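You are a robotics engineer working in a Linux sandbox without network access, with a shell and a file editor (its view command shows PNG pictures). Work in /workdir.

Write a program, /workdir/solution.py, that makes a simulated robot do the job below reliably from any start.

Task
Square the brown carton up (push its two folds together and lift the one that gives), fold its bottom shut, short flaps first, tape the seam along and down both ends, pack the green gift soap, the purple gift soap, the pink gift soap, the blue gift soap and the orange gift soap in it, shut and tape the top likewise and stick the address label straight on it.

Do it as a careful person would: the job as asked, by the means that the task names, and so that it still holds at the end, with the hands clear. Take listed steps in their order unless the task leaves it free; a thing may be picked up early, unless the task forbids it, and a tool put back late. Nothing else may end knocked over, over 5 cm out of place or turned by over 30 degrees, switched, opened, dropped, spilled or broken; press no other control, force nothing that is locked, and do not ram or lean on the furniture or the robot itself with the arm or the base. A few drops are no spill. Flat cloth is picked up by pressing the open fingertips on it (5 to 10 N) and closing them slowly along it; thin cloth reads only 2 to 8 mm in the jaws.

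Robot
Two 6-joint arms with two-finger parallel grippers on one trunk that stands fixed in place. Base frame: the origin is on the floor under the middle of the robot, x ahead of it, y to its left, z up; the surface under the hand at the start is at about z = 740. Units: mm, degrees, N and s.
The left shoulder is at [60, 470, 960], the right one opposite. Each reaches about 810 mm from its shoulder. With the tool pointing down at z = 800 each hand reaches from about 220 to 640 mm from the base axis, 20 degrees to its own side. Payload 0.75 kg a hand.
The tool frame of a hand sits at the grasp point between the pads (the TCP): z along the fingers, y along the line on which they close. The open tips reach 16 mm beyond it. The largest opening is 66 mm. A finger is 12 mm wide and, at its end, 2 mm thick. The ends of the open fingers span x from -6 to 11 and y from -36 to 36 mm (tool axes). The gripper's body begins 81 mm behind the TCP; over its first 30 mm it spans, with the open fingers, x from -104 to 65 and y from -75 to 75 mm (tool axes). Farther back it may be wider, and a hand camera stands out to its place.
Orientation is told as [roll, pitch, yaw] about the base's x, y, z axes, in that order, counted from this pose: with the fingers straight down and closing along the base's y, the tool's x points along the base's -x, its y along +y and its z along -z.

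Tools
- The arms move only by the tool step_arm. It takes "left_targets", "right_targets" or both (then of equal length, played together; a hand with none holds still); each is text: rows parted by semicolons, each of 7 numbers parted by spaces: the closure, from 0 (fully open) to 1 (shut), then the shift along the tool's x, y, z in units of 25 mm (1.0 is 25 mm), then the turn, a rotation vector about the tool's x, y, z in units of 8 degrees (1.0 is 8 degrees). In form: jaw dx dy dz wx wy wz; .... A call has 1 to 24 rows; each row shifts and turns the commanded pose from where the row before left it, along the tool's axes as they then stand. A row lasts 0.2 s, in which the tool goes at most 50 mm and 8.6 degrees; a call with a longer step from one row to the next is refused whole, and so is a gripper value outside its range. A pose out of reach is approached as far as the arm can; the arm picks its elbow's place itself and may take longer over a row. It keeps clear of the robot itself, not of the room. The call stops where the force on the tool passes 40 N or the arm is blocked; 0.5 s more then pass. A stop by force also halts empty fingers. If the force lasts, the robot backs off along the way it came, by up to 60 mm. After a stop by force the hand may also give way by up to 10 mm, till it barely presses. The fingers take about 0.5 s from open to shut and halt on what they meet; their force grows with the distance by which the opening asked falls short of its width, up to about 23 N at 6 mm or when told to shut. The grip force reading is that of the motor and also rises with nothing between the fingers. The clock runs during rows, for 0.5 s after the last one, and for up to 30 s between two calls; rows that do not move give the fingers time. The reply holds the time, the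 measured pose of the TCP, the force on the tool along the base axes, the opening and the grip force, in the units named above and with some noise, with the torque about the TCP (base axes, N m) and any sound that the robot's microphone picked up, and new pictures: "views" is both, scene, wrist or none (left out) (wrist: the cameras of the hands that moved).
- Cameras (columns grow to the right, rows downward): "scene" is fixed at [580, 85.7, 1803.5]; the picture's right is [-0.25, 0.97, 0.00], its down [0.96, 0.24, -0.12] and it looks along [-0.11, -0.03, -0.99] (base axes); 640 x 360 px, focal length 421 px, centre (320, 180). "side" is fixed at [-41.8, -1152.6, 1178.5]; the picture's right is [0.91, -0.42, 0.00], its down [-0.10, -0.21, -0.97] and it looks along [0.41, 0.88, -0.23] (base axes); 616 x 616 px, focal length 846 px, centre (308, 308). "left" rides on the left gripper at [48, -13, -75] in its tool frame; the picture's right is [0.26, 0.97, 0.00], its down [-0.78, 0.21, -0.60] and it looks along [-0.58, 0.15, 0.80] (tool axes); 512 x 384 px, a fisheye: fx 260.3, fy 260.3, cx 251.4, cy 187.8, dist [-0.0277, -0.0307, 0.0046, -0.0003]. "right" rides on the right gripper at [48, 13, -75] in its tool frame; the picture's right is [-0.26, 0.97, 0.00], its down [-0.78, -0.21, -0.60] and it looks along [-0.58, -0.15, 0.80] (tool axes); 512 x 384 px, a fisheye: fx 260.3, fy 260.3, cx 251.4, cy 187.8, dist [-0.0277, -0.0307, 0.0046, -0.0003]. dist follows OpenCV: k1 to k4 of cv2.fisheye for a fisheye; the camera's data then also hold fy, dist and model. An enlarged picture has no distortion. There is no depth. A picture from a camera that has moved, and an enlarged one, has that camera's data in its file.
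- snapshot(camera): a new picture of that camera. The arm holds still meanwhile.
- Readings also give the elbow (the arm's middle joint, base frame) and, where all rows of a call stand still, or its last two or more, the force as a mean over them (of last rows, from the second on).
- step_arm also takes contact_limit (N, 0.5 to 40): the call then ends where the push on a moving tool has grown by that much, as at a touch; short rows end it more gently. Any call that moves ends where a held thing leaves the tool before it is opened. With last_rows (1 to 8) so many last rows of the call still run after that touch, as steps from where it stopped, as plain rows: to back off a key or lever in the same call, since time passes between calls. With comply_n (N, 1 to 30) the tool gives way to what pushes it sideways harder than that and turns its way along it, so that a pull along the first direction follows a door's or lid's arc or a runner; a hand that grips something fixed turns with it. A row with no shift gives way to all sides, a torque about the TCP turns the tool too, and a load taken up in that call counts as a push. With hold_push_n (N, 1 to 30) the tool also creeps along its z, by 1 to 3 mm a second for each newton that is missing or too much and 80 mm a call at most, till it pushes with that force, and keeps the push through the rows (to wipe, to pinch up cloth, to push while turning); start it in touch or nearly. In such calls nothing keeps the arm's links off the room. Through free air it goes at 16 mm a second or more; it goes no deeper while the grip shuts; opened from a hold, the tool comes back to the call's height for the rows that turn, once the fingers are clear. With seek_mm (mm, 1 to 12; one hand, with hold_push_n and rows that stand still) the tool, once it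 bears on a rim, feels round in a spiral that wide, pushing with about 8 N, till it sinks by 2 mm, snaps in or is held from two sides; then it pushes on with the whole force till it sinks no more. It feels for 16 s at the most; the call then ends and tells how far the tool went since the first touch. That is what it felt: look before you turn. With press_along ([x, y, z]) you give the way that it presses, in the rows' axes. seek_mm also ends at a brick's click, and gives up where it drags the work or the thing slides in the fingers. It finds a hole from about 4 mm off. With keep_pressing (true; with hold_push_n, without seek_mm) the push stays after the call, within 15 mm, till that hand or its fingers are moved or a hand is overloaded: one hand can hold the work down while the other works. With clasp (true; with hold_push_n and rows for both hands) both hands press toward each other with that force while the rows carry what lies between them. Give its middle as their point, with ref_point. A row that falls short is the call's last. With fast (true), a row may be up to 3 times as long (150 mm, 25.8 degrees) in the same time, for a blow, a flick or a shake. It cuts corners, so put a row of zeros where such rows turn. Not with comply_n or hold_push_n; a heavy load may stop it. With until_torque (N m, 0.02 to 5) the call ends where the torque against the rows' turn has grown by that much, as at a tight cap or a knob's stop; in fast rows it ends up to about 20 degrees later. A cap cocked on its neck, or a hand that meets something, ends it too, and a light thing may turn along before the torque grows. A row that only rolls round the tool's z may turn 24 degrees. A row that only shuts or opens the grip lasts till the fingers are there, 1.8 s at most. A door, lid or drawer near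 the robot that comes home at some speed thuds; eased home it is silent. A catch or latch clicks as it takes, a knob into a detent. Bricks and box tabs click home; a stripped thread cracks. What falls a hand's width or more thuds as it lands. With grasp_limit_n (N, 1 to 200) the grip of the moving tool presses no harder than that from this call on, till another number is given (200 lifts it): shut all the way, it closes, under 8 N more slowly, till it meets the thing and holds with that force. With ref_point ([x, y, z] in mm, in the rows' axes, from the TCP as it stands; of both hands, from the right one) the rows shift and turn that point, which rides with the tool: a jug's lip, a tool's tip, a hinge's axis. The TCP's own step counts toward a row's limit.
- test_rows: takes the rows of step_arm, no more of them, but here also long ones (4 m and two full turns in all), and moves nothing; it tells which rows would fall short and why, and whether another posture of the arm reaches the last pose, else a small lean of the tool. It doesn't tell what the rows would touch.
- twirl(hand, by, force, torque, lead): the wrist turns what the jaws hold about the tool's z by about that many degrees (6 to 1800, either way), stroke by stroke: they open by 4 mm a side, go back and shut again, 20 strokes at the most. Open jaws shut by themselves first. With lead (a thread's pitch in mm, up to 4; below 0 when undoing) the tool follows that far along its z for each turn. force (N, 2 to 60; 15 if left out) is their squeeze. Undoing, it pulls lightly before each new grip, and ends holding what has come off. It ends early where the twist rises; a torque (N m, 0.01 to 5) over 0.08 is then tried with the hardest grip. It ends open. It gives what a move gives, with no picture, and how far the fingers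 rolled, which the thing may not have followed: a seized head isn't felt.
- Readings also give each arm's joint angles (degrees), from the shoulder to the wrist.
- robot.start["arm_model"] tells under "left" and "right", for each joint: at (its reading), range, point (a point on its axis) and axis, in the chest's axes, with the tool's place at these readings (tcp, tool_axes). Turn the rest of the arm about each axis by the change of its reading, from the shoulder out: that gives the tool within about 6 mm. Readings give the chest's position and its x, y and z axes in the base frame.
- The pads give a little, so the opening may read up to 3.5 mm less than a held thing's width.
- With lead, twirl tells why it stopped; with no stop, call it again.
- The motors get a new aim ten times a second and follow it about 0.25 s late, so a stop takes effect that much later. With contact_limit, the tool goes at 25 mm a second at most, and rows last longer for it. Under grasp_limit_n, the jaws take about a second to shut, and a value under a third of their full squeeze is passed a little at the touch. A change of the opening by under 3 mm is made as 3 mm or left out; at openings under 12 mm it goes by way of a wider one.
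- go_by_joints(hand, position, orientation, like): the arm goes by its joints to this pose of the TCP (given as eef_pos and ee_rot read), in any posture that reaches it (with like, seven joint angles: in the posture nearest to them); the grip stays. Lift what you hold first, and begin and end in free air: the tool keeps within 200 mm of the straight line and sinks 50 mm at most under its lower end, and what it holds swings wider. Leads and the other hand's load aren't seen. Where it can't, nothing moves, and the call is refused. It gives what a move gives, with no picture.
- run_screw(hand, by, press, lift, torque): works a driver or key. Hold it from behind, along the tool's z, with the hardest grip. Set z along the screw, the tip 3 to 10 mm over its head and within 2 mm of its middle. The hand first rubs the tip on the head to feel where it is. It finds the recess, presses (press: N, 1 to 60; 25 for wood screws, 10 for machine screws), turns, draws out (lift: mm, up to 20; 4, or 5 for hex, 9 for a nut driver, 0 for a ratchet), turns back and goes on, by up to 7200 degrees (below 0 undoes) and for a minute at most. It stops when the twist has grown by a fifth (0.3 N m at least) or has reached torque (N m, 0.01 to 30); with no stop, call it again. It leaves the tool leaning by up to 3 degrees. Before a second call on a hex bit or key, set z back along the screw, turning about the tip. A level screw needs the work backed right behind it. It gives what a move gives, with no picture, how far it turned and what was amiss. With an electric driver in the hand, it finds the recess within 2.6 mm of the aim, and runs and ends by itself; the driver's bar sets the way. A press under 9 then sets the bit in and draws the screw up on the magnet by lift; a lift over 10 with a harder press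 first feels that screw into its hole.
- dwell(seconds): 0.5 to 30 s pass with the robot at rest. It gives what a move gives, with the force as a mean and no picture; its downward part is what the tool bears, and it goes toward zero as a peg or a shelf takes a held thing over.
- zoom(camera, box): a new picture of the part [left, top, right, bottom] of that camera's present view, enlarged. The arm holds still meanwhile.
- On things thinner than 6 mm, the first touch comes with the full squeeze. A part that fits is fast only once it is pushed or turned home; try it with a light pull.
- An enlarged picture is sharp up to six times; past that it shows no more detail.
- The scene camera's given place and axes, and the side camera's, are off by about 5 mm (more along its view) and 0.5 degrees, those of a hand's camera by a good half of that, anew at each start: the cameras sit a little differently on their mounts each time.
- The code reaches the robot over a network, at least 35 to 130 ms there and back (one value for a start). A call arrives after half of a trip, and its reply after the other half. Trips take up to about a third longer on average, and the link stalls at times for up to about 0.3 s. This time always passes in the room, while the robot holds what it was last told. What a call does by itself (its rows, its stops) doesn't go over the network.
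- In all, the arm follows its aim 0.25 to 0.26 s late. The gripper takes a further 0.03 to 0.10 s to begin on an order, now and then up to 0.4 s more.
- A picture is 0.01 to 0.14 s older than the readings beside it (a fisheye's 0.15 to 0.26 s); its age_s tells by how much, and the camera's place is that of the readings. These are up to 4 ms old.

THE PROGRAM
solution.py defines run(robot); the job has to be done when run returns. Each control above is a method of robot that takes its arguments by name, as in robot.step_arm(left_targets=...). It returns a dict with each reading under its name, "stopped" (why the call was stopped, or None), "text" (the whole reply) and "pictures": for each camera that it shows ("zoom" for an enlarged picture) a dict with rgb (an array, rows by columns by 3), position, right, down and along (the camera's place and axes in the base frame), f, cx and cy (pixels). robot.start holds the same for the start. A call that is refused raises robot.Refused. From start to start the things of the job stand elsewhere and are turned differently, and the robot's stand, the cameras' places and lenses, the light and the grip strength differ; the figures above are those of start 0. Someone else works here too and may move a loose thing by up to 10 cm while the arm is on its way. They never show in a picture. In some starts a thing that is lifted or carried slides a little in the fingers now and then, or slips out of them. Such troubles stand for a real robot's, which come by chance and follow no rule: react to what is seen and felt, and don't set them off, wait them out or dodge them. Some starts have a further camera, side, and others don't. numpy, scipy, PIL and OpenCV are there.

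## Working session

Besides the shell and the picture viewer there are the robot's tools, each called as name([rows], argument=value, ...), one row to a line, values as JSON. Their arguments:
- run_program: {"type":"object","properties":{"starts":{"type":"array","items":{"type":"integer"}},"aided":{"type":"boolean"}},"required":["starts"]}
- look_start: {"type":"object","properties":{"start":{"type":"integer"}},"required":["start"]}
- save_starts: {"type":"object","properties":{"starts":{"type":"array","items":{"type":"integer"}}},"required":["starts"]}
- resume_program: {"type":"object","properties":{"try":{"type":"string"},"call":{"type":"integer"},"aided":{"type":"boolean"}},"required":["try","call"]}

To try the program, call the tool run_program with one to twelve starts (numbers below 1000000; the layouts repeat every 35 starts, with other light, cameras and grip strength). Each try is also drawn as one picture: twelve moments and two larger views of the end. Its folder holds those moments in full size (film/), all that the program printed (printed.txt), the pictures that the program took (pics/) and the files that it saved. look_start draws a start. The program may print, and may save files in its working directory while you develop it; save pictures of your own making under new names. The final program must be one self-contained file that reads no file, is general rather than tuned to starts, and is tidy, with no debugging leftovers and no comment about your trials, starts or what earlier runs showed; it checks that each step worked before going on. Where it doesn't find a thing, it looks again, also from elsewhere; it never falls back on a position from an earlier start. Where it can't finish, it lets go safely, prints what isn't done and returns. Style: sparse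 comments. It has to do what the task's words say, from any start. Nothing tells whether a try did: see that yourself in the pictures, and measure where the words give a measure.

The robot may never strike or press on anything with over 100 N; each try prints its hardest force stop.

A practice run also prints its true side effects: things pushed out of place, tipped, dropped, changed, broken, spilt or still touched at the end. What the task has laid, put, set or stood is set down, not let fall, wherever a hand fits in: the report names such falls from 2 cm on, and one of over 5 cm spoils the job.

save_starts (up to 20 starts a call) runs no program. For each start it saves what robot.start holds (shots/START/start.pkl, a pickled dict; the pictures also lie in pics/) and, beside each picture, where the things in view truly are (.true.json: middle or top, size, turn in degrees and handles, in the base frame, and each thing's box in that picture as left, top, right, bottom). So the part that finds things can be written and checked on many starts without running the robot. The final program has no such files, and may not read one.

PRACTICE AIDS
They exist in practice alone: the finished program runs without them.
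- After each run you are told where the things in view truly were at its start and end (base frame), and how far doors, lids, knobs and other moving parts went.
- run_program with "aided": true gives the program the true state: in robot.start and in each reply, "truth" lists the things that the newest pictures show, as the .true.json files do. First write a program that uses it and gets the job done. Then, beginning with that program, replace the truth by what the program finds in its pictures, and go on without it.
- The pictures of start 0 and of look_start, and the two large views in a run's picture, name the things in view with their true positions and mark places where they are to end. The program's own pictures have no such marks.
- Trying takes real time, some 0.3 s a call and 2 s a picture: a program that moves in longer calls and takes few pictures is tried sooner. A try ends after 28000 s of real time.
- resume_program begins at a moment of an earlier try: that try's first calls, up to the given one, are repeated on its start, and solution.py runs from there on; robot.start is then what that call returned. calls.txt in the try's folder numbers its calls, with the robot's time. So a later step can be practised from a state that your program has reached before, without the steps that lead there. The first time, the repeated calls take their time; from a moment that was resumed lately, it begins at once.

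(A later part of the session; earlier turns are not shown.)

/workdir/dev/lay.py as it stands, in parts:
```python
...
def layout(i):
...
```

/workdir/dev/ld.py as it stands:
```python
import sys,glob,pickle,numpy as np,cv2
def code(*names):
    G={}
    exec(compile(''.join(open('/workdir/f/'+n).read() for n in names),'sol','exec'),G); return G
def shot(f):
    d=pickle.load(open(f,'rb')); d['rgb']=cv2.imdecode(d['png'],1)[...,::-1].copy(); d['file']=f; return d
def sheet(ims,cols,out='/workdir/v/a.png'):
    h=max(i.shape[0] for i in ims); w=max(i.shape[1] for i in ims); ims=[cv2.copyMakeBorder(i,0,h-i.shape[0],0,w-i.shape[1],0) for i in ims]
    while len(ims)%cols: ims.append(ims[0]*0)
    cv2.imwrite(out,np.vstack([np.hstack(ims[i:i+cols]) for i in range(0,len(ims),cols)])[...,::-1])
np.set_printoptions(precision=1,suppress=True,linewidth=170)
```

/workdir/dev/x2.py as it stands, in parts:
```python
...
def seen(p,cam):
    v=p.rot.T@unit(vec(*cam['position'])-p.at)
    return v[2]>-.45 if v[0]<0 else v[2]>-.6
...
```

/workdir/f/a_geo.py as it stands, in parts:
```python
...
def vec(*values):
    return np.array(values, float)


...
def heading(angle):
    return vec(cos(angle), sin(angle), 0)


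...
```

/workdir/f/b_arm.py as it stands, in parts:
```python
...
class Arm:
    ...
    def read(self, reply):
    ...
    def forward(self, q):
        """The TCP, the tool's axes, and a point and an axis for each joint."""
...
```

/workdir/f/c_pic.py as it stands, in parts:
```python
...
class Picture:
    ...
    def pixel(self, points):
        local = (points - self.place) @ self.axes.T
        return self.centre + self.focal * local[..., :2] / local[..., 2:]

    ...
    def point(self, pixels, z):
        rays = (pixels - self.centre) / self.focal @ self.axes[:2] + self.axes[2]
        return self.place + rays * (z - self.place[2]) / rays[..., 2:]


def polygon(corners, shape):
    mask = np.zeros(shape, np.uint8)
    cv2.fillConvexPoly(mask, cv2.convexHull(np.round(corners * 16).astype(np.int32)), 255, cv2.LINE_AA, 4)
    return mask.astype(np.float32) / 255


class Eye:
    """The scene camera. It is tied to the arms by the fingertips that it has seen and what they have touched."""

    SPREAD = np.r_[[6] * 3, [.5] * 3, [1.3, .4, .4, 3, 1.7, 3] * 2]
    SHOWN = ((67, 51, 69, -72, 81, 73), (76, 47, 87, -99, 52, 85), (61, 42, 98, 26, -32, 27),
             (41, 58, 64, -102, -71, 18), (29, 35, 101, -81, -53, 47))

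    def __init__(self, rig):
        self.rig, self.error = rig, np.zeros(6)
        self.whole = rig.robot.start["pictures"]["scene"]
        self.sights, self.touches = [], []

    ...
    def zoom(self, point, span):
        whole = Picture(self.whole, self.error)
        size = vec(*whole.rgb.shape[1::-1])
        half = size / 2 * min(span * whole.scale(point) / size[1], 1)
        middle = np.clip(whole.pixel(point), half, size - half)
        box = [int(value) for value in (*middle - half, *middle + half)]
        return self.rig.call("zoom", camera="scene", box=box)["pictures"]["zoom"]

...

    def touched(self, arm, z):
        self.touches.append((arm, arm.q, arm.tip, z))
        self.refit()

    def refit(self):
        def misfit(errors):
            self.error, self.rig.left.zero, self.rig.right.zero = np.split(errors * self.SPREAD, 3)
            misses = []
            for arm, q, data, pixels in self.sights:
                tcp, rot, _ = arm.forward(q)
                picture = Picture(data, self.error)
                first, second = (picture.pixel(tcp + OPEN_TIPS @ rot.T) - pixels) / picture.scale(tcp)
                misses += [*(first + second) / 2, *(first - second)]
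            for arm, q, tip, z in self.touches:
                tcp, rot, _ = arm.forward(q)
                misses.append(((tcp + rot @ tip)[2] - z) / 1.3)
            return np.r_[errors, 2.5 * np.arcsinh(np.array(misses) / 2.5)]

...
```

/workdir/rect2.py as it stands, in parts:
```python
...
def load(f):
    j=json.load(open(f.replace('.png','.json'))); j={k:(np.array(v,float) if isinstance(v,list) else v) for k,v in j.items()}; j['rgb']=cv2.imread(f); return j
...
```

run_program(starts=[0,1,2,6,10,18,24,27,28,31,32,33], aided=true)

```text
start 0: the program crashed; ended at 9 s after 5 calls; force stops 0; side effects: none; picture: runs/106_start0/film.png
truly, at the start (base frame, mm): green gift soap middle [445.0, 365.0, 764.0], turned -87.0 degrees; brown carton inside top [455.0, 65.0, 818.0], turned -90.0 degrees; purple gift soap middle [445.0, 255.0, 764.0], turned -94.0 degrees; pink gift soap middle [530.0, 365.0, 764.0], turned -92.0 degrees; blue gift soap middle [530.0, 255.0, 764.0], turned -85.0 degrees; orange gift soap middle [615.0, 310.0, 764.0], turned -88.0 degrees; address label middle [435.0, -421.0, 824.0], turned -90.0 degrees; brown carton back bottom flap middle [411.0, -85.0, 751.0], turned to 0.0 degrees (shut 90.0, open 0.0); brown carton front bottom flap middle [411.0, 65.0, 742.0], turned to 0.0 degrees (shut 90.0, open 0.0); brown carton right bottom flap middle [415.0, -120.0, 744.0], turned to -0.0 degrees (shut 90.0, open 0.0); brown carton left bottom flap middle [415.0, 100.0, 748.0], turned to 0.0 degrees (shut 90.0, open 0.0); brown carton back wall middle [495.0, -85.0, 751.0], turned to 178.0 degrees (shut 90.0, open 0.0); brown carton right wall middle [495.0, -120.0, 744.0], turned to 2.0 degrees (shut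 90.0, open 0.0); brown carton left wall middle [495.0, 100.0, 748.0], turned to 2.0 degrees (shut 90.0, open 0.0); brown carton back top flap middle [579.0, -85.0, 751.0], turned to 0.0 degrees (shut 90.0, open 0.0); brown carton front top flap middle [579.0, 65.0, 742.0], turned to 0.0 degrees (shut 90.0, open 0.0)
truly, at the end (base frame, mm): green gift soap middle [445.0, 365.0, 764.0], turned -87.0 degrees; brown carton inside top [455.0, 65.0, 818.0], turned -90.0 degrees; purple gift soap middle [445.0, 255.0, 764.0], turned -94.0 degrees; pink gift soap middle [530.0, 365.0, 764.0], turned -92.0 degrees; blue gift soap middle [530.0, 255.0, 764.0], turned -85.0 degrees; orange gift soap middle [615.0, 310.0, 764.0], turned -88.0 degrees; address label middle [435.0, -421.0, 824.0], turned -90.0 degrees
truly, parts that move: brown carton back bottom flap turns from 90 (shut) to 0 (open) degrees: 0 at the start, 0 to 0 on the way, 0 at the end; brown carton front bottom flap turns from 90 (shut) to 0 (open) degrees: 0 at the start, 0 to 0 on the way, 0 at the end; brown carton right bottom flap turns from 90 (shut) to 0 (open) degrees: -0 at the start, -0 to -0 on the way, -0 at the end; brown carton left bottom flap turns from 90 (shut) to 0 (open) degrees: 0 at the start, 0 to 0 on the way, 0 at the end; brown carton back wall turns from 90 (shut) to 0 (open) degrees: 178 at the start, 178 to 178 on the way, 178 at the end; brown carton right wall turns from 90 (shut) to 0 (open) degrees: 2 at the start, 2 to 2 on the way, 2 at the end; brown carton left wall turns from 90 (shut) to 0 (open) degrees: 2 at the start, 2 to 2 on the way, 2 at the end; brown carton back top flap turns from 90 (shut) to 0 (open) degrees: 0 at the start, 0 to 0 on the way, 0 at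 the end
Traceback (most recent call last):
  File "solution.py", line 612, in run
    w=T['brown carton']; c=vec(*w['centre']); e=heading(w['yaw'])
      ~^^^^^^^^^^^^^^^^
KeyError: 'brown carton'

start 1: the program crashed; ended at 8 s after 6 calls; force stops 0; side effects: none; picture: runs/106_start1/film.png
truly, at the start (base frame, mm): brown carton middle [351.0, 13.0, 742.0], turned -88.0 degrees; green gift soap middle [484.0, 169.0, 764.0], turned 5.0 degrees; brown carton inside top [311.0, 12.0, 818.0], turned -88.0 degrees; purple gift soap middle [594.0, 173.0, 764.0], turned -2.0 degrees; pink gift soap middle [481.0, 254.0, 764.0], turned 0.0 degrees; blue gift soap middle [591.0, 258.0, 764.0], turned 7.0 degrees; orange gift soap middle [533.0, 341.0, 764.0], turned 4.0 degrees; address label middle [325.0, -515.0, 824.0], turned -91.0 degrees; brown carton back wall middle [355.0, -137.0, 751.0], turned to 178.0 degrees (shut 90.0, open 0.0); brown carton back bottom flap middle [271.0, -139.0, 751.0], turned to 0.0 degrees (shut 90.0, open 0.0); brown carton left wall middle [350.0, 48.0, 748.0], turned to 2.0 degrees (shut 90.0, open 0.0); brown carton back top flap middle [439.0, -135.0, 751.0], turned to 0.0 degrees (shut 90.0, open 0.0); brown carton front bottom flap middle [267.0, 10.0, 742.0], turned to 0.0 degrees (shut 90.0, open 0.0); brown carton left bottom flap middle [270.0, 46.0, 748.0], turned to 0.0 degrees (shut 90.0, open 0.0); brown carton front top flap middle [435.0, 15.0, 742.0], turned to 0.0 degrees (shut 90.0, open 0.0); brown carton left top flap middle [430.0, 50.0, 748.0], turned to 0.0 degrees (shut 90.0, open 0.0)
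truly, at the end (base frame, mm): brown carton middle [351.0, 13.0, 742.0], turned -88.0 degrees; green gift soap middle [484.0, 169.0, 764.0], turned 5.0 degrees; brown carton inside top [311.0, 12.0, 818.0], turned -88.0 degrees; purple gift soap middle [594.0, 173.0, 764.0], turned -2.0 degrees; pink gift soap middle [481.0, 254.0, 764.0], turned 0.0 degrees; blue gift soap middle [591.0, 258.0, 764.0], turned 7.0 degrees; orange gift soap middle [533.0, 341.0, 764.0], turned 4.0 degrees; address label middle [325.0, -515.0, 824.0], turned -91.0 degrees; label feeder middle [351.0, -515.0, 786.0], turned -91.0 degrees; tape board middle [406.0, -451.0, 744.0], turned -91.0 degrees
truly, parts that move: brown carton back wall turns from 90 (shut) to 0 (open) degrees: 178 at the start, 178 to 178 on the way, 178 at the end; brown carton back bottom flap turns from 90 (shut) to 0 (open) degrees: 0 at the start, 0 to 0 on the way, 0 at the end; brown carton left wall turns from 90 (shut) to 0 (open) degrees: 2 at the start, 2 to 2 on the way, 2 at the end; brown carton back top flap turns from 90 (shut) to 0 (open) degrees: 0 at the start, 0 to 0 on the way, 0 at the end; brown carton front bottom flap turns from 90 (shut) to 0 (open) degrees: 0 at the start, 0 to 0 on the way, 0 at the end; brown carton left bottom flap turns from 90 (shut) to 0 (open) degrees: 0 at the start, 0 to 0 on the way, 0 at the end; brown carton front top flap turns from 90 (shut) to 0 (open) degrees: 0 at the start, 0 to 0 on the way, 0 at the end; brown carton left top flap turns from 90 (shut) to 0 (open) degrees: 0 at the start, 0 to 0 on the way, 0 at the end
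Traceback (most recent call last):
  File "solution.py", line 615, in run
    Dev.tag='soap'; eye.close_up(vec(*T['soap board']['centre']),360)
                                      ~^^^^^^^^^^^^^^
KeyError: 'soap board'

start 2: the program crashed; ended at 9 s after 7 calls; force stops 0; side effects: none; picture: runs/106_start2/film.png
truly, at the start (base frame, mm): brown carton middle [445.0, 83.0, 742.0], turned -113.0 degrees; green gift soap middle [426.0, 421.0, 764.0], turned -81.0 degrees; brown carton inside top [409.0, 99.0, 818.0], turned -113.0 degrees; purple gift soap middle [437.0, 312.0, 764.0], turned -88.0 degrees; pink gift soap middle [510.0, 431.0, 764.0], turned -86.0 degrees; blue gift soap middle [522.0, 321.0, 764.0], turned -79.0 degrees; orange gift soap middle [601.0, 385.0, 764.0], turned -82.0 degrees; address label middle [410.0, -429.0, 824.0], turned -92.0 degrees; brown carton back bottom flap middle [309.0, -21.0, 751.0], turned to 0.0 degrees (shut 90.0, open 0.0); brown carton back wall middle [386.0, -54.0, 751.0], turned to 178.0 degrees (shut 90.0, open 0.0); brown carton right bottom flap middle [299.0, -55.0, 744.0], turned to -0.0 degrees (shut 90.0, open 0.0); brown carton back top flap middle [463.0, -87.0, 751.0], turned to 0.0 degrees (shut 90.0, open 0.0); brown carton front bottom flap middle [368.0, 117.0, 742.0], turned to 0.0 degrees (shut 90.0, open 0.0); brown carton left bottom flap middle [386.0, 147.0, 748.0], turned to 0.0 degrees (shut 90.0, open 0.0); brown carton left wall middle [459.0, 116.0, 748.0], turned to 2.0 degrees (shut 90.0, open 0.0); brown carton front top flap middle [522.0, 50.0, 742.0], turned to 0.0 degrees (shut 90.0, open 0.0)
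truly, at the end (base frame, mm): brown carton middle [445.0, 83.0, 742.0], turned -113.0 degrees; green gift soap middle [426.0, 421.0, 764.0], turned -81.0 degrees; brown carton inside top [409.0, 99.0, 818.0], turned -113.0 degrees; purple gift soap middle [437.0, 312.0, 764.0], turned -88.0 degrees; pink gift soap middle [510.0, 431.0, 764.0], turned -86.0 degrees; blue gift soap middle [522.0, 321.0, 764.0], turned -79.0 degrees; orange gift soap middle [601.0, 385.0, 764.0], turned -82.0 degrees; address label middle [410.0, -429.0, 824.0], turned -92.0 degrees; label feeder middle [436.0, -430.0, 786.0], turned -92.0 degrees
truly, parts that move: brown carton back bottom flap turns from 90 (shut) to 0 (open) degrees: 0 at the start, 0 to 0 on the way, 0 at the end; brown carton back wall turns from 90 (shut) to 0 (open) degrees: 178 at the start, 178 to 178 on the way, 178 at the end; brown carton right bottom flap turns from 90 (shut) to 0 (open) degrees: -0 at the start, -0 to -0 on the way, -0 at the end; brown carton back top flap turns from 90 (shut) to 0 (open) degrees: 0 at the start, 0 to 0 on the way, 0 at the end; brown carton front bottom flap turns from 90 (shut) to 0 (open) degrees: 0 at the start, 0 to 0 on the way, 0 at the end; brown carton left bottom flap turns from 90 (shut) to 0 (open) degrees: 0 at the start, 0 to 0 on the way, 0 at the end; brown carton left wall turns from 90 (shut) to 0 (open) degrees: 2 at the start, 2 to 2 on the way, 2 at the end; brown carton front top flap turns from 90 (shut) to 0 (open) degrees: 0 at the start, 0 to 0 on the way, 0 at the end
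Traceback (most recent call last):
  File "solution.py", line 615, in run
    Dev.tag='soap'; eye.close_up(vec(*T['soap board']['centre']),360)
                                      ~^^^^^^^^^^^^^^
KeyError: 'soap board'

start 6: the program crashed; ended at 8 s after 7 calls; force stops 0; side effects: none; picture: runs/106_start6/film.png
truly, at the start (base frame, mm): brown carton middle [459.0, 7.0, 742.0], turned -76.0 degrees; green gift soap middle [695.0, 394.0, 764.0], turned -171.0 degrees; brown carton inside top [420.0, -3.0, 818.0], turned -76.0 degrees; purple gift soap middle [585.0, 383.0, 764.0], turned -178.0 degrees; pink gift soap middle [704.0, 310.0, 764.0], turned -176.0 degrees; blue gift soap middle [594.0, 298.0, 764.0], turned -169.0 degrees; orange gift soap middle [658.0, 219.0, 764.0], turned -172.0 degrees; address label middle [417.0, -476.0, 824.0], turned -91.0 degrees; brown carton front bottom flap middle [377.0, -14.0, 742.0], turned to 0.0 degrees (shut 90.0, open 0.0); brown carton left bottom flap middle [373.0, 21.0, 748.0], turned to 0.0 degrees (shut 90.0, open 0.0); brown carton back bottom flap middle [414.0, -159.0, 751.0], turned to 0.0 degrees (shut 90.0, open 0.0); brown carton left wall middle [450.0, 41.0, 748.0], turned to 2.0 degrees (shut 90.0, open 0.0); brown carton right bottom flap middle [427.0, -192.0, 744.0], turned to -0.0 degrees (shut 90.0, open 0.0); brown carton back wall middle [496.0, -138.0, 751.0], turned to 178.0 degrees (shut 90.0, open 0.0); brown carton right wall middle [504.0, -172.0, 744.0], turned to 2.0 degrees (shut 90.0, open 0.0); brown carton left top flap middle [527.0, 61.0, 748.0], turned to 0.0 degrees (shut 90.0, open 0.0)
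truly, at the end (base frame, mm): brown carton middle [459.0, 7.0, 742.0], turned -76.0 degrees; green gift soap middle [695.0, 394.0, 764.0], turned -171.0 degrees; brown carton inside top [420.0, -3.0, 818.0], turned -76.0 degrees; purple gift soap middle [585.0, 383.0, 764.0], turned -178.0 degrees; pink gift soap middle [704.0, 310.0, 764.0], turned -176.0 degrees; blue gift soap middle [594.0, 298.0, 764.0], turned -169.0 degrees; orange gift soap middle [658.0, 219.0, 764.0], turned -172.0 degrees; address label middle [417.0, -476.0, 824.0], turned -91.0 degrees; label feeder middle [443.0, -477.0, 786.0], turned -91.0 degrees
truly, parts that move: brown carton front bottom flap turns from 90 (shut) to 0 (open) degrees: 0 at the start, 0 to 0 on the way, 0 at the end; brown carton left bottom flap turns from 90 (shut) to 0 (open) degrees: 0 at the start, 0 to 0 on the way, 0 at the end; brown carton back bottom flap turns from 90 (shut) to 0 (open) degrees: 0 at the start, 0 to 0 on the way, 0 at the end; brown carton left wall turns from 90 (shut) to 0 (open) degrees: 2 at the start, 2 to 2 on the way, 2 at the end; brown carton right bottom flap turns from 90 (shut) to 0 (open) degrees: -0 at the start, -0 to -0 on the way, -0 at the end; brown carton back wall turns from 90 (shut) to 0 (open) degrees: 178 at the start, 178 to 178 on the way, 178 at the end; brown carton right wall turns from 90 (shut) to 0 (open) degrees: 2 at the start, 2 to 2 on the way, 2 at the end; brown carton left top flap turns from 90 (shut) to 0 (open) degrees: 0 at the start, 0 to 0 on the way, 0 at the end
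Traceback (most recent call last):
  File "solution.py", line 615, in run
    Dev.tag='soap'; eye.close_up(vec(*T['soap board']['centre']),360)
                                      ~^^^^^^^^^^^^^^
KeyError: 'soap board'

start 10: the program crashed; ended at 7 s after 4 calls; force stops 0; side effects: none; picture: runs/106_start10/film.png
truly, at the start (base frame, mm): green gift soap middle [342.0, 293.0, 764.0], turned -90.0 degrees; brown carton inside top [413.0, -67.0, 818.0], turned -92.0 degrees; purple gift soap middle [336.0, 183.0, 764.0], turned -97.0 degrees; pink gift soap middle [426.0, 288.0, 764.0], turned -95.0 degrees; blue gift soap middle [421.0, 178.0, 764.0], turned -88.0 degrees; orange gift soap middle [508.0, 229.0, 764.0], turned -91.0 degrees; address label middle [366.0, -528.0, 824.0], turned -90.0 degrees; brown carton left bottom flap middle [374.0, -31.0, 748.0], turned to 0.0 degrees (shut 90.0, open 0.0); brown carton front bottom flap middle [369.0, -66.0, 742.0], turned to 0.0 degrees (shut 90.0, open 0.0); brown carton left wall middle [454.0, -34.0, 748.0], turned to 2.0 degrees (shut 90.0, open 0.0); brown carton back bottom flap middle [364.0, -216.0, 751.0], turned to 0.0 degrees (shut 90.0, open 0.0); brown carton back wall middle [448.0, -219.0, 751.0], turned to 178.0 degrees (shut 90.0, open 0.0); brown carton left top flap middle [534.0, -36.0, 748.0], turned to 0.0 degrees (shut 90.0, open 0.0); brown carton front top flap middle [536.0, -72.0, 742.0], turned to 0.0 degrees (shut 90.0, open 0.0); soap board middle [424.0, 233.0, 744.0], turned -93.0 degrees; brown carton back top flap middle [531.0, -221.0, 751.0], turned to 0.0 degrees (shut 90.0, open 0.0)
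truly, at the end (base frame, mm): green gift soap middle [342.0, 293.0, 764.0], turned -90.0 degrees; brown carton inside top [413.0, -67.0, 818.0], turned -92.0 degrees; purple gift soap middle [336.0, 183.0, 764.0], turned -97.0 degrees; pink gift soap middle [426.0, 288.0, 764.0], turned -95.0 degrees; blue gift soap middle [421.0, 178.0, 764.0], turned -88.0 degrees; orange gift soap middle [508.0, 229.0, 764.0], turned -91.0 degrees; address label middle [366.0, -528.0, 824.0], turned -90.0 degrees; label feeder middle [392.0, -528.0, 786.0], turned -90.0 degrees
truly, parts that move: brown carton left bottom flap turns from 90 (shut) to 0 (open) degrees: 0 at the start, 0 to 0 on the way, 0 at the end; brown carton front bottom flap turns from 90 (shut) to 0 (open) degrees: 0 at the start, 0 to 0 on the way, 0 at the end; brown carton left wall turns from 90 (shut) to 0 (open) degrees: 2 at the start, 2 to 2 on the way, 2 at the end; brown carton back bottom flap turns from 90 (shut) to 0 (open) degrees: 0 at the start, 0 to 0 on the way, 0 at the end; brown carton back wall turns from 90 (shut) to 0 (open) degrees: 178 at the start, 178 to 178 on the way, 178 at the end; brown carton left top flap turns from 90 (shut) to 0 (open) degrees: 0 at the start, 0 to 0 on the way, 0 at the end; brown carton front top flap turns from 90 (shut) to 0 (open) degrees: 0 at the start, 0 to 0 on the way, 0 at the end; brown carton back top flap turns from 90 (shut) to 0 (open) degrees: 0 at the start, 0 to 0 on the way, 0 at the end
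Traceback (most recent call last):
  File "solution.py", line 612, in run
    w=T['brown carton']; c=vec(*w['centre']); e=heading(w['yaw'])
      ~^^^^^^^^^^^^^^^^
KeyError: 'brown carton'

start 18: the program crashed; ended at 9 s after 7 calls; force stops 0; side effects: none; picture: runs/106_start18/film.png
truly, at the start (base frame, mm): brown carton middle [345.0, 71.0, 742.0], turned -87.0 degrees; green gift soap middle [391.0, 398.0, 764.0], turned -86.0 degrees; brown carton inside top [306.0, 69.0, 818.0], turned -87.0 degrees; purple gift soap middle [393.0, 288.0, 764.0], turned -93.0 degrees; pink gift soap middle [476.0, 399.0, 764.0], turned -91.0 degrees; blue gift soap middle [478.0, 289.0, 764.0], turned -84.0 degrees; orange gift soap middle [562.0, 345.0, 764.0], turned -87.0 degrees; address label middle [331.0, -425.0, 824.0], turned -93.0 degrees; brown carton back wall middle [353.0, -78.0, 751.0], turned to 178.0 degrees (shut 90.0, open 0.0); brown carton back bottom flap middle [270.0, -83.0, 751.0], turned to 0.0 degrees (shut 90.0, open 0.0); brown carton back top flap middle [437.0, -74.0, 751.0], turned to 0.0 degrees (shut 90.0, open 0.0); brown carton right wall middle [355.0, -114.0, 744.0], turned to 2.0 degrees (shut 90.0, open 0.0); brown carton left wall middle [344.0, 106.0, 748.0], turned to 2.0 degrees (shut 90.0, open 0.0); brown carton front bottom flap middle [262.0, 67.0, 742.0], turned to 0.0 degrees (shut 90.0, open 0.0); brown carton front top flap middle [429.0, 76.0, 742.0], turned to 0.0 degrees (shut 90.0, open 0.0); brown carton right bottom flap middle [275.0, -118.0, 744.0], turned to -0.0 degrees (shut 90.0, open 0.0)
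truly, at the end (base frame, mm): brown carton middle [345.0, 71.0, 742.0], turned -87.0 degrees; green gift soap middle [391.0, 398.0, 764.0], turned -86.0 degrees; brown carton inside top [306.0, 69.0, 818.0], turned -87.0 degrees; purple gift soap middle [393.0, 288.0, 764.0], turned -93.0 degrees; pink gift soap middle [476.0, 399.0, 764.0], turned -91.0 degrees; blue gift soap middle [478.0, 289.0, 764.0], turned -84.0 degrees; orange gift soap middle [562.0, 345.0, 764.0], turned -87.0 degrees; address label middle [331.0, -425.0, 824.0], turned -93.0 degrees; label feeder middle [357.0, -427.0, 786.0], turned -93.0 degrees
truly, parts that move: brown carton back wall turns from 90 (shut) to 0 (open) degrees: 178 at the start, 178 to 178 on the way, 178 at the end; brown carton back bottom flap turns from 90 (shut) to 0 (open) degrees: 0 at the start, 0 to 0 on the way, 0 at the end; brown carton back top flap turns from 90 (shut) to 0 (open) degrees: 0 at the start, 0 to 0 on the way, 0 at the end; brown carton right wall turns from 90 (shut) to 0 (open) degrees: 2 at the start, 2 to 2 on the way, 2 at the end; brown carton left wall turns from 90 (shut) to 0 (open) degrees: 2 at the start, 2 to 2 on the way, 2 at the end; brown carton front bottom flap turns from 90 (shut) to 0 (open) degrees: 0 at the start, 0 to 0 on the way, 0 at the end; brown carton front top flap turns from 90 (shut) to 0 (open) degrees: 0 at the start, 0 to 0 on the way, 0 at the end; brown carton right bottom flap turns from 90 (shut) to 0 (open) degrees: -0 at the start, -0 to -0 on the way, -0 at the end
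Traceback (most recent call last):
  File "solution.py", line 615, in run
    Dev.tag='soap'; eye.close_up(vec(*T['soap board']['centre']),360)
                                      ~^^^^^^^^^^^^^^
KeyError: 'soap board'

start 24: the program crashed; ended at 9 s after 7 calls; force stops 0; side effects: none; picture: runs/106_start24/film.png
truly, at the start (base frame, mm): brown carton middle [362.0, 89.0, 742.0], turned -76.0 degrees; green gift soap middle [381.0, 406.0, 764.0], turned -88.0 degrees; brown carton inside top [324.0, 80.0, 818.0], turned -76.0 degrees; purple gift soap middle [379.0, 296.0, 764.0], turned -95.0 degrees; pink gift soap middle [466.0, 404.0, 764.0], turned -93.0 degrees; blue gift soap middle [464.0, 294.0, 764.0], turned -86.0 degrees; orange gift soap middle [550.0, 348.0, 764.0], turned -89.0 degrees; address label middle [318.0, -402.0, 824.0], turned -93.0 degrees; brown carton front bottom flap middle [281.0, 69.0, 742.0], turned to 0.0 degrees (shut 90.0, open 0.0); brown carton left bottom flap middle [276.0, 104.0, 748.0], turned to 0.0 degrees (shut 90.0, open 0.0); brown carton back bottom flap middle [317.0, -76.0, 751.0], turned to 0.0 degrees (shut 90.0, open 0.0); brown carton left wall middle [354.0, 123.0, 748.0], turned to 2.0 degrees (shut 90.0, open 0.0); brown carton back wall middle [398.0, -56.0, 751.0], turned to 178.0 degrees (shut 90.0, open 0.0); brown carton right bottom flap middle [329.0, -109.0, 744.0], turned to -0.0 degrees (shut 90.0, open 0.0); brown carton right wall middle [406.0, -91.0, 744.0], turned to 2.0 degrees (shut 90.0, open 0.0); brown carton front top flap middle [444.0, 109.0, 742.0], turned to 0.0 degrees (shut 90.0, open 0.0)
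truly, at the end (base frame, mm): brown carton middle [362.0, 89.0, 742.0], turned -76.0 degrees; green gift soap middle [381.0, 406.0, 764.0], turned -88.0 degrees; brown carton inside top [324.0, 80.0, 818.0], turned -76.0 degrees; purple gift soap middle [379.0, 296.0, 764.0], turned -95.0 degrees; pink gift soap middle [466.0, 404.0, 764.0], turned -93.0 degrees; blue gift soap middle [464.0, 294.0, 764.0], turned -86.0 degrees; orange gift soap middle [550.0, 348.0, 764.0], turned -89.0 degrees; address label middle [318.0, -402.0, 824.0], turned -93.0 degrees; label feeder middle [344.0, -403.0, 786.0], turned -93.0 degrees
truly, parts that move: brown carton front bottom flap turns from 90 (shut) to 0 (open) degrees: 0 at the start, 0 to 0 on the way, 0 at the end; brown carton left bottom flap turns from 90 (shut) to 0 (open) degrees: 0 at the start, 0 to 0 on the way, 0 at the end; brown carton back bottom flap turns from 90 (shut) to 0 (open) degrees: 0 at the start, 0 to 0 on the way, 0 at the end; brown carton left wall turns from 90 (shut) to 0 (open) degrees: 2 at the start, 2 to 2 on the way, 2 at the end; brown carton back wall turns from 90 (shut) to 0 (open) degrees: 178 at the start, 178 to 178 on the way, 178 at the end; brown carton right bottom flap turns from 90 (shut) to 0 (open) degrees: -0 at the start, -0 to -0 on the way, -0 at the end; brown carton right wall turns from 90 (shut) to 0 (open) degrees: 2 at the start, 2 to 2 on the way, 2 at the end; brown carton front top flap turns from 90 (shut) to 0 (open) degrees: 0 at the start, 0 to 0 on the way, 0 at the end
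Traceback (most recent call last):
  File "solution.py", line 615, in run
    Dev.tag='soap'; eye.close_up(vec(*T['soap board']['centre']),360)
                                      ~^^^^^^^^^^^^^^
KeyError: 'soap board'

start 27: the program ran to its end; ended at 157 s after 107 calls; force stops 0; side effects: none; picture: runs/106_start27/film.png
truly, at the start (base frame, mm): brown carton middle [356.0, -56.0, 742.0], turned -88.0 degrees; green gift soap middle [308.0, 305.0, 764.0], turned -93.0 degrees; brown carton inside top [317.0, -57.0, 818.0], turned -88.0 degrees; purple gift soap middle [296.0, 196.0, 764.0], turned -100.0 degrees; pink gift soap middle [393.0, 296.0, 764.0], turned -98.0 degrees; blue gift soap middle [380.0, 186.0, 764.0], turned -91.0 degrees; orange gift soap middle [471.0, 231.0, 764.0], turned -94.0 degrees; address label middle [335.0, -521.0, 824.0], turned -90.0 degrees; brown carton left bottom flap middle [275.0, -23.0, 748.0], turned to 0.0 degrees (shut 90.0, open 0.0); brown carton front bottom flap middle [273.0, -58.0, 742.0], turned to 0.0 degrees (shut 90.0, open 0.0); brown carton left wall middle [355.0, -21.0, 748.0], turned to 2.0 degrees (shut 90.0, open 0.0); soap board middle [386.0, 241.0, 744.0], turned -96.0 degrees; brown carton back bottom flap middle [278.0, -208.0, 751.0], turned to 0.0 degrees (shut 90.0, open 0.0); brown carton left top flap middle [435.0, -18.0, 748.0], turned to 0.0 degrees (shut 90.0, open 0.0); brown carton back wall middle [361.0, -205.0, 751.0], turned to 178.0 degrees (shut 90.0, open 0.0); brown carton front top flap middle [440.0, -53.0, 742.0], turned to 0.0 degrees (shut 90.0, open 0.0)
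truly, at the end (base frame, mm): brown carton middle [358.0, -54.0, 742.0], turned -88.0 degrees; green gift soap middle [308.0, 305.0, 764.0], turned -93.0 degrees; brown carton inside top [319.0, -56.0, 819.0], turned -88.0 degrees; purple gift soap middle [296.0, 196.0, 764.0], turned -100.0 degrees; pink gift soap middle [393.0, 296.0, 764.0], turned -98.0 degrees; blue gift soap middle [380.0, 186.0, 764.0], turned -91.0 degrees; orange gift soap middle [471.0, 231.0, 764.0], turned -94.0 degrees; address label middle [335.0, -521.0, 824.0], turned -90.0 degrees
truly, parts that move: brown carton left bottom flap turns from 90 (shut) to 0 (open) degrees: 0 at the start, 0 to 0 on the way, 0 at the end; brown carton front bottom flap turns from 90 (shut) to 0 (open) degrees: 0 at the start, 0 to 0 on the way, -0 at the end; brown carton left wall turns from 90 (shut) to 0 (open) degrees: 2 at the start, 2 to 2 on the way, 2 at the end; brown carton back bottom flap turns from 90 (shut) to 0 (open) degrees: 0 at the start, 0 to 0 on the way, 0 at the end; brown carton left top flap turns from 90 (shut) to 0 (open) degrees: 0 at the start, 0 to 0 on the way, 0 at the end; brown carton back wall turns from 90 (shut) to 0 (open) degrees: 178 at the start, 178 to 178 on the way, 178 at the end; brown carton front top flap turns from 90 (shut) to 0 (open) degrees: 0 at the start, 0 to 0 on the way, -0 at the end; brown carton back top flap turns from 90 (shut) to 0 (open) degrees: 0 at the start, 0 to 0 on the way, 0 at the end
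left 5 zero [-0.   0.  -0.   0.3 -1.   3.1] touch [np.float64(754.0), np.float64(757.6), np.float64(757.5)]
right 10 zero [ 0.7 -0.  -0.1 -3.   0.5 -2.1] touch [np.float64(755.4), np.float64(758.6), np.float64(758.7)]
cam [ 0.4  0.6  1.8  0.   0.  -0.1] res 0.71 3.3 156.6

start 28: the program crashed; ended at 7 s after 6 calls; force stops 0; side effects: none; picture: runs/106_start28/film.png
truly, at the start (base frame, mm): brown carton middle [466.0, -43.0, 742.0], turned -102.0 degrees; green gift soap middle [588.0, 173.0, 764.0], turned 80.0 degrees; brown carton inside top [427.0, -34.0, 818.0], turned -102.0 degrees; purple gift soap middle [613.0, 280.0, 764.0], turned 73.0 degrees; pink gift soap middle [505.0, 192.0, 764.0], turned 75.0 degrees; blue gift soap middle [531.0, 300.0, 764.0], turned 82.0 degrees; orange gift soap middle [435.0, 266.0, 764.0], turned 79.0 degrees; address label middle [438.0, -535.0, 824.0], turned -87.0 degrees; brown carton back bottom flap middle [352.0, -171.0, 751.0], turned to 0.0 degrees (shut 90.0, open 0.0); brown carton right bottom flap middle [348.0, -206.0, 744.0], turned to -0.0 degrees (shut 90.0, open 0.0); brown carton back wall middle [434.0, -189.0, 751.0], turned to 178.0 degrees (shut 90.0, open 0.0); brown carton front bottom flap middle [384.0, -25.0, 742.0], turned to 0.0 degrees (shut 90.0, open 0.0); brown carton left bottom flap middle [396.0, 9.0, 748.0], turned to 0.0 degrees (shut 90.0, open 0.0); brown carton left wall middle [474.0, -8.0, 748.0], turned to 2.0 degrees (shut 90.0, open 0.0); brown carton back top flap middle [516.0, -207.0, 751.0], turned to 0.0 degrees (shut 90.0, open 0.0); brown carton front top flap middle [548.0, -61.0, 742.0], turned to 0.0 degrees (shut 90.0, open 0.0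)
truly, at the end (base frame, mm): brown carton middle [466.0, -43.0, 742.0], turned -102.0 degrees; green gift soap middle [588.0, 173.0, 764.0], turned 80.0 degrees; brown carton inside top [427.0, -34.0, 818.0], turned -102.0 degrees; purple gift soap middle [613.0, 280.0, 764.0], turned 73.0 degrees; pink gift soap middle [505.0, 192.0, 764.0], turned 75.0 degrees; blue gift soap middle [531.0, 300.0, 764.0], turned 82.0 degrees; orange gift soap middle [435.0, 266.0, 764.0], turned 79.0 degrees; address label middle [438.0, -535.0, 824.0], turned -87.0 degrees; label feeder middle [464.0, -533.0, 786.0], turned -87.0 degrees
truly, parts that move: brown carton back bottom flap turns from 90 (shut) to 0 (open) degrees: 0 at the start, 0 to 0 on the way, 0 at the end; brown carton right bottom flap turns from 90 (shut) to 0 (open) degrees: -0 at the start, -0 to -0 on the way, -0 at the end; brown carton back wall turns from 90 (shut) to 0 (open) degrees: 178 at the start, 178 to 178 on the way, 178 at the end; brown carton front bottom flap turns from 90 (shut) to 0 (open) degrees: 0 at the start, 0 to 0 on the way, 0 at the end; brown carton left bottom flap turns from 90 (shut) to 0 (open) degrees: 0 at the start, 0 to 0 on the way, 0 at the end; brown carton left wall turns from 90 (shut) to 0 (open) degrees: 2 at the start, 2 to 2 on the way, 2 at the end; brown carton back top flap turns from 90 (shut) to 0 (open) degrees: 0 at the start, 0 to 0 on the way, 0 at the end; brown carton front top flap turns from 90 (shut) to 0 (open) degrees: 0 at the start, 0 to 0 on the way, 0 at the end
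Traceback (most recent call last):
  File "solution.py", line 615, in run
    Dev.tag='soap'; eye.close_up(vec(*T['soap board']['centre']),360)
                                      ~^^^^^^^^^^^^^^
KeyError: 'soap board'

start 31: the program crashed; ended at 9 s after 7 calls; force stops 0; side effects: none; picture: runs/106_start31/film.png
truly, at the start (base frame, mm): brown carton middle [412.0, 133.0, 742.0], turned -71.0 degrees; green gift soap middle [567.0, 324.0, 764.0], turned 6.0 degrees; brown carton inside top [375.0, 120.0, 818.0], turned -71.0 degrees; purple gift soap middle [677.0, 330.0, 764.0], turned -1.0 degrees; pink gift soap middle [562.0, 409.0, 764.0], turned 1.0 degrees; blue gift soap middle [672.0, 415.0, 764.0], turned 8.0 degrees; orange gift soap middle [612.0, 497.0, 764.0], turned 5.0 degrees; address label middle [385.0, -371.0, 824.0], turned -90.0 degrees; brown carton back bottom flap middle [381.0, -36.0, 751.0], turned to 0.0 degrees (shut 90.0, open 0.0); brown carton front bottom flap middle [333.0, 106.0, 742.0], turned to 0.0 degrees (shut 90.0, open 0.0); brown carton back wall middle [461.0, -9.0, 751.0], turned to 178.0 degrees (shut 90.0, open 0.0); brown carton left bottom flap middle [325.0, 141.0, 748.0], turned to 0.0 degrees (shut 90.0, open 0.0); brown carton left wall middle [401.0, 167.0, 748.0], turned to 2.0 degrees (shut 90.0, open 0.0); brown carton back top flap middle [540.0, 19.0, 751.0], turned to 0.0 degrees (shut 90.0, open 0.0); brown carton front top flap middle [491.0, 160.0, 742.0], turned to 0.0 degrees (shut 90.0, open 0.0); brown carton left top flap middle [476.0, 192.0, 748.0], turned to 0.0 degrees (shut 90.0, open 0.0)
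truly, at the end (base frame, mm): brown carton middle [412.0, 133.0, 742.0], turned -71.0 degrees; green gift soap middle [567.0, 324.0, 764.0], turned 6.0 degrees; brown carton inside top [375.0, 120.0, 818.0], turned -71.0 degrees; purple gift soap middle [677.0, 330.0, 764.0], turned -1.0 degrees; pink gift soap middle [562.0, 409.0, 764.0], turned 1.0 degrees; blue gift soap middle [672.0, 415.0, 764.0], turned 8.0 degrees; orange gift soap middle [612.0, 497.0, 764.0], turned 5.0 degrees; address label middle [385.0, -371.0, 824.0], turned -90.0 degrees; label feeder middle [411.0, -371.0, 786.0], turned -90.0 degrees
truly, parts that move: brown carton back bottom flap turns from 90 (shut) to 0 (open) degrees: 0 at the start, 0 to 0 on the way, 0 at the end; brown carton front bottom flap turns from 90 (shut) to 0 (open) degrees: 0 at the start, 0 to 0 on the way, 0 at the end; brown carton back wall turns from 90 (shut) to 0 (open) degrees: 178 at the start, 178 to 178 on the way, 178 at the end; brown carton left bottom flap turns from 90 (shut) to 0 (open) degrees: 0 at the start, 0 to 0 on the way, 0 at the end; brown carton left wall turns from 90 (shut) to 0 (open) degrees: 2 at the start, 2 to 2 on the way, 2 at the end; brown carton back top flap turns from 90 (shut) to 0 (open) degrees: 0 at the start, 0 to 0 on the way, 0 at the end; brown carton front top flap turns from 90 (shut) to 0 (open) degrees: 0 at the start, 0 to 0 on the way, 0 at the end; brown carton left top flap turns from 90 (shut) to 0 (open) degrees: 0 at the start, 0 to 0 on the way, 0 at the end
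Traceback (most recent call last):
  File "solution.py", line 615, in run
    Dev.tag='soap'; eye.close_up(vec(*T['soap board']['centre']),360)
                                      ~^^^^^^^^^^^^^^
KeyError: 'soap board'

start 32: the program ran to its end; ended at 162 s after 113 calls; force stops 0; side effects: none; picture: runs/106_start32/film.png
truly, at the start (base frame, mm): brown carton middle [394.0, 62.0, 742.0], turned -86.0 degrees; green gift soap middle [302.0, 261.0, 764.0], turned -6.0 degrees; brown carton inside top [354.0, 59.0, 818.0], turned -86.0 degrees; purple gift soap middle [410.0, 245.0, 764.0], turned -13.0 degrees; pink gift soap middle [314.0, 345.0, 764.0], turned -11.0 degrees; blue gift soap middle [423.0, 329.0, 764.0], turned -4.0 degrees; orange gift soap middle [382.0, 421.0, 764.0], turned -7.0 degrees; address label middle [319.0, -400.0, 824.0], turned -91.0 degrees; brown carton front bottom flap middle [310.0, 56.0, 742.0], turned to 0.0 degrees (shut 90.0, open 0.0); brown carton left bottom flap middle [311.0, 91.0, 748.0], turned to 0.0 degrees (shut 90.0, open 0.0); brown carton back bottom flap middle [322.0, -94.0, 751.0], turned to 0.0 degrees (shut 90.0, open 0.0); brown carton left wall middle [391.0, 97.0, 748.0], turned to 2.0 degrees (shut 90.0, open 0.0); brown carton back wall middle [405.0, -87.0, 751.0], turned to 178.0 degrees (shut 90.0, open 0.0); soap board middle [369.0, 337.0, 744.0], turned -9.0 degrees; brown carton left top flap middle [471.0, 103.0, 748.0], turned to 0.0 degrees (shut 90.0, open 0.0); brown carton front top flap middle [477.0, 69.0, 742.0], turned to 0.0 degrees (shut 90.0, open 0.0)
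truly, at the end (base frame, mm): brown carton middle [403.0, 65.0, 742.0], turned -88.0 degrees; green gift soap middle [302.0, 261.0, 764.0], turned -6.0 degrees; brown carton inside top [363.0, 64.0, 819.0], turned -88.0 degrees; purple gift soap middle [410.0, 245.0, 764.0], turned -13.0 degrees; pink gift soap middle [314.0, 345.0, 764.0], turned -11.0 degrees; blue gift soap middle [423.0, 329.0, 764.0], turned -4.0 degrees; orange gift soap middle [382.0, 421.0, 764.0], turned -7.0 degrees; address label middle [319.0, -400.0, 824.0], turned -91.0 degrees
truly, parts that move: brown carton front bottom flap turns from 90 (shut) to 0 (open) degrees: 0 at the start, 0 to 0 on the way, -0 at the end; brown carton left bottom flap turns from 90 (shut) to 0 (open) degrees: 0 at the start, 0 to 0 on the way, 0 at the end; brown carton back bottom flap turns from 90 (shut) to 0 (open) degrees: 0 at the start, 0 to 0 on the way, 0 at the end; brown carton left wall turns from 90 (shut) to 0 (open) degrees: 2 at the start, 2 to 2 on the way, 2 at the end; brown carton back wall turns from 90 (shut) to 0 (open) degrees: 178 at the start, 178 to 178 on the way, 178 at the end; brown carton left top flap turns from 90 (shut) to 0 (open) degrees: 0 at the start, 0 to 0 on the way, 0 at the end; brown carton front top flap turns from 90 (shut) to 0 (open) degrees: 0 at the start, 0 to 0 on the way, -0 at the end; brown carton back top flap turns from 90 (shut) to 0 (open) degrees: -0 at the start, -2.7 to -0 on the way, -1.3 at the end
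left 4 zero [-0.3 -0.   0.   0.2  0.  -4.9] touch [np.float64(753.4), np.float64(757.0), np.float64(757.4)]
right 9 zero [ 1.4  0.1  0.  -4.   0.1  2.6] touch [np.float64(754.5), np.float64(758.0), np.float64(758.2)]
cam [-2.3  0.6  3.3  0.   0.3 -0.2] res 0.55 2.2 161.9

start 33: the program ran to its end; ended at 157 s after 109 calls; force stops 0; side effects: none; picture: runs/106_start33/film.png
truly, at the start (base frame, mm): brown carton middle [475.0, 168.0, 742.0], turned -76.0 degrees; green gift soap middle [422.0, 378.0, 764.0], turned -2.0 degrees; brown carton inside top [436.0, 159.0, 818.0], turned -76.0 degrees; purple gift soap middle [532.0, 369.0, 764.0], turned -9.0 degrees; pink gift soap middle [429.0, 463.0, 764.0], turned -7.0 degrees; blue gift soap middle [539.0, 454.0, 764.0], turned 0.0 degrees; orange gift soap middle [491.0, 543.0, 764.0], turned -3.0 degrees; address label middle [416.0, -311.0, 824.0], turned -90.0 degrees; brown carton back bottom flap middle [430.0, 3.0, 751.0], turned to 0.0 degrees (shut 90.0, open 0.0); brown carton right bottom flap middle [442.0, -30.0, 744.0], turned to -0.0 degrees (shut 90.0, open 0.0); brown carton front bottom flap middle [393.0, 148.0, 742.0], turned to 0.0 degrees (shut 90.0, open 0.0); brown carton back wall middle [511.0, 23.0, 751.0], turned to 178.0 degrees (shut 90.0, open 0.0); brown carton left bottom flap middle [389.0, 183.0, 748.0], turned to 0.0 degrees (shut 90.0, open 0.0); brown carton right wall middle [519.0, -11.0, 744.0], turned to 2.0 degrees (shut 90.0, open 0.0); brown carton left wall middle [466.0, 202.0, 748.0], turned to 2.0 degrees (shut 90.0, open 0.0); soap board middle [484.0, 458.0, 744.0], turned -5.0 degrees
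truly, at the end (base frame, mm): brown carton middle [481.0, 167.0, 742.0], turned -77.0 degrees; green gift soap middle [422.0, 378.0, 764.0], turned -2.0 degrees; brown carton inside top [443.0, 157.0, 818.0], turned -77.0 degrees; purple gift soap middle [532.0, 369.0, 764.0], turned -9.0 degrees; pink gift soap middle [429.0, 463.0, 764.0], turned -7.0 degrees; blue gift soap middle [539.0, 454.0, 764.0], turned 0.0 degrees; orange gift soap middle [491.0, 543.0, 764.0], turned -3.0 degrees; address label middle [416.0, -311.0, 824.0], turned -90.0 degrees
truly, parts that move: brown carton back bottom flap turns from 90 (shut) to 0 (open) degrees: 0 at the start, 0 to 0.5 on the way, 0.4 at the end; brown carton right bottom flap turns from 90 (shut) to 0 (open) degrees: -0 at the start, -0.1 to -0 on the way, -0 at the end; brown carton front bottom flap turns from 90 (shut) to 0 (open) degrees: 0 at the start, 0 to 0 on the way, 0 at the end; brown carton back wall turns from 90 (shut) to 0 (open) degrees: 178 at the start, 178 to 178 on the way, 178 at the end; brown carton left bottom flap turns from 90 (shut) to 0 (open) degrees: 0 at the start, 0 to 0.1 on the way, 0.1 at the end; brown carton right wall turns from 90 (shut) to 0 (open) degrees: 2 at the start, 2 to 2 on the way, 2 at the end; brown carton left wall turns from 90 (shut) to 0 (open) degrees: 2 at the start, 2 to 2 on the way, 2 at the end; brown carton left top flap turns from 90 (shut) to 0 (open) degrees: 0 at the start, 0 to 0 on the way, 0 at the end
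left 5 zero [-0.5 -0.1  0.2  1.7  1.8  1.8] touch [np.float64(751.2), np.float64(755.0), np.float64(755.2)]
right 10 zero [ 0.9 -0.1 -0.  -1.2 -0.9 -0.8] touch [np.float64(756.6), np.float64(760.0), np.float64(760.8)]
cam [ 5.2  2.4 -4.1  0.1 -0.3  0.4] res 0.45 1.2 157.1
```

```bash
cd /workdir
python3 - <<'E'
s=open('f/c_pic.py').read()
s=s.replace('''    def touched(self, arm, z):
        self.touches.append((arm, arm.q, arm.tip, z))
        self.refit()

''','').replace('''            for arm, q, tip, z in self.touches:
                tcp, rot, _ = arm.forward(q)
                misses.append(((tcp + rot @ tip)[2] - z) / 1.3)
''','').replace("self.sights, self.touches = [], []","self.sights = []").replace(" by the fingertips that it has seen and what they have touched."," by the fingertips that it has seen.")
s=s.replace('''        return self.place + rays * (z - self.place[2]) / rays[..., 2:]
''','''        return self.place + rays * (z - self.place[2]) / rays[..., 2:]

    def colours(self, points):
        return cv2.remap(self.rgb, self.pixel(points).astype(np.float32), None, cv2.INTER_LINEAR).astype(np.float32)
''')
s=s.replace('''def polygon(''','''def grid(centre, angle, half_length, half_width, step):
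    """Level points round `centre`: rows follow each other along `angle`, columns to the left of it."""
    along, across = (np.arange(-half, half + step / 2, step)[:, None] for half in (half_length, half_width))
    return centre + (along * heading(angle))[:, None] + across * heading(angle + 90)


def polygon(''')
open('f/c_pic.py','w').write(s)
E
cd dev; python3 - <<'E'
from ld import *
from lay import layout
G=code('a_geo.py','b_arm.py','c_pic.py'); globals().update(G)
ims=[]
for s in (1,2,6,28):
    d=[shot(f) for f in sorted(glob.glob(f'../runs/106_start{s}/shot/*.pkl'))]; d=[x for x in d if x['tag']=='flat'][0]; L=layout(s)
    c=vec(*L['c'],752)+heading(L['yaw'])*75
    ims.append(Picture(d).colours(grid(c,L['yaw']+270,140,210,.7)).astype(np.uint8))
sheet(ims,2)
E
```

```text
(no output)
```

View /workdir/v/a.png

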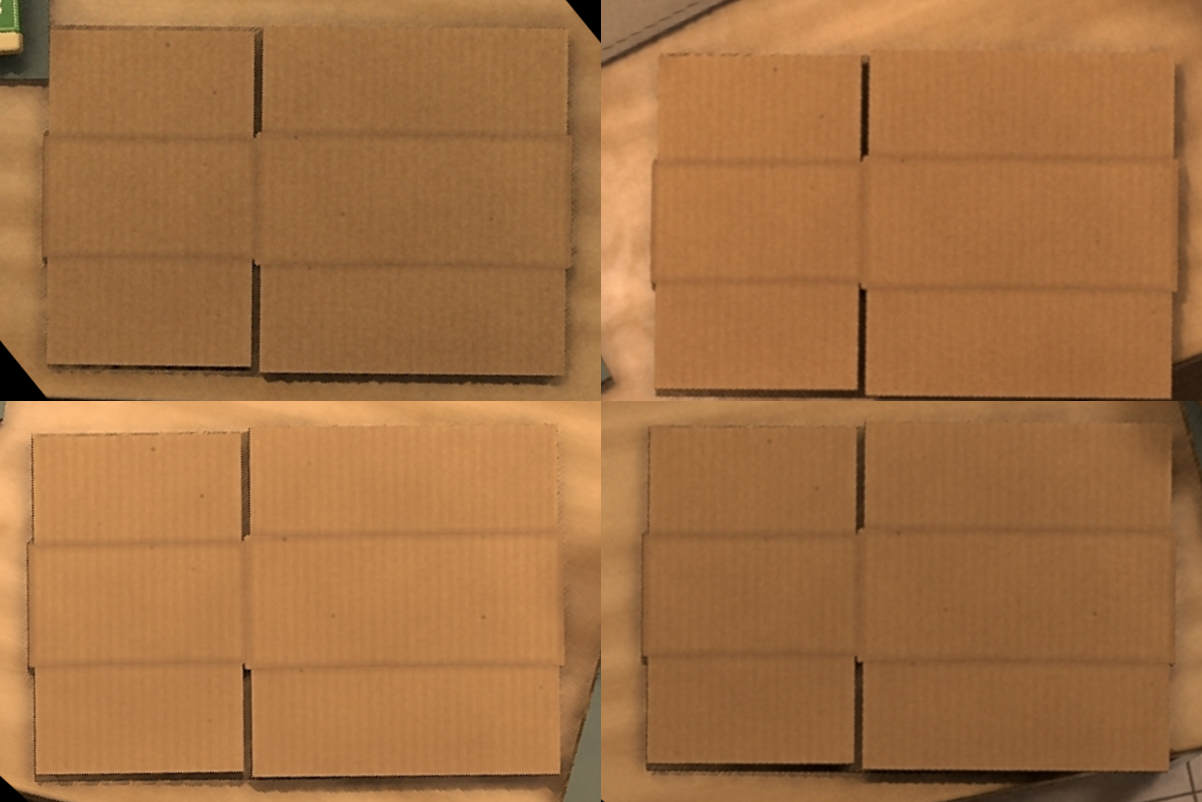

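```bash
cd /workdir && python3 - <<'E'
import glob,json,cv2,numpy as np,sys
sys.path.insert(0,'dev')
from ld import sheet
import collections
L=[]
for r in sorted(glob.glob('runs/0[3-9]*_start20')+glob.glob('runs/10[0-3]_start20')):
    fs=[f for f in sorted(glob.glob(r+'/pics/*zoom.json')) if json.load(open(f))['along'][2]<-.8]
    if fs: L.append((r[5:8],[f.split('/')[-1][:3] for f in fs]))
print(' '.join(f"{a}:{len(b)}" for a,b in L))
r='runs/103_start20'
fs=[f for f in sorted(glob.glob(r+'/pics/*zoom.json')) if json.load(open(f))['along'][2]<-.8]; print([f[-13:-10] for f in fs])
E
```

```text
030:1 032:4 033:1 040:1 041:8 042:10 043:2 044:5 045:1 046:6 047:7 048:3 049:2 053:1 054:1 055:1 058:5 059:2 060:1 061:3 062:1 063:1 064:1 065:4 066:1 069:1 070:1 073:2 074:2 075:2 079:2 080:7 081:2 082:2 083:5 084:6 085:2 086:1 087:9 088:8 089:9 090:8 091:1 092:9 093:3 094:2 095:2 096:4 097:5 098:2 099:1 100:2 101:1 102:2 103:1
['772']
```

```bash
cd /workdir && python3 - <<'E'
import glob,json,cv2,numpy as np,sys
sys.path.insert(0,'dev')
from ld import sheet
ims=[]
for r,idx in (('040',[0]),('059',[0,1]),('061',[0,1,2]),('065',[0,1,2,3]),('073',[1]),('079',[1]),('080',[0,3,6]),('088',[0,3]),('096',[3]),('097',[4]),('103',[0])):
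    fs=[f for f in sorted(glob.glob(f'runs/{r}_start20/pics/*zoom.json')) if json.load(open(f))['along'][2]<-.8]
    for i in idx:
        im=cv2.imread(fs[i][:-4]+'png')[...,::-1]; im=cv2.resize(im[:,100:540],None,fx=.68,fy=.68,interpolation=cv2.INTER_AREA); cv2.putText(im,r+':'+fs[i].split('/')[-1][:3],(2,14),0,.5,(255,255,0)); ims.append(im)
sheet(ims,5)
E
```

```text
(no output)
```

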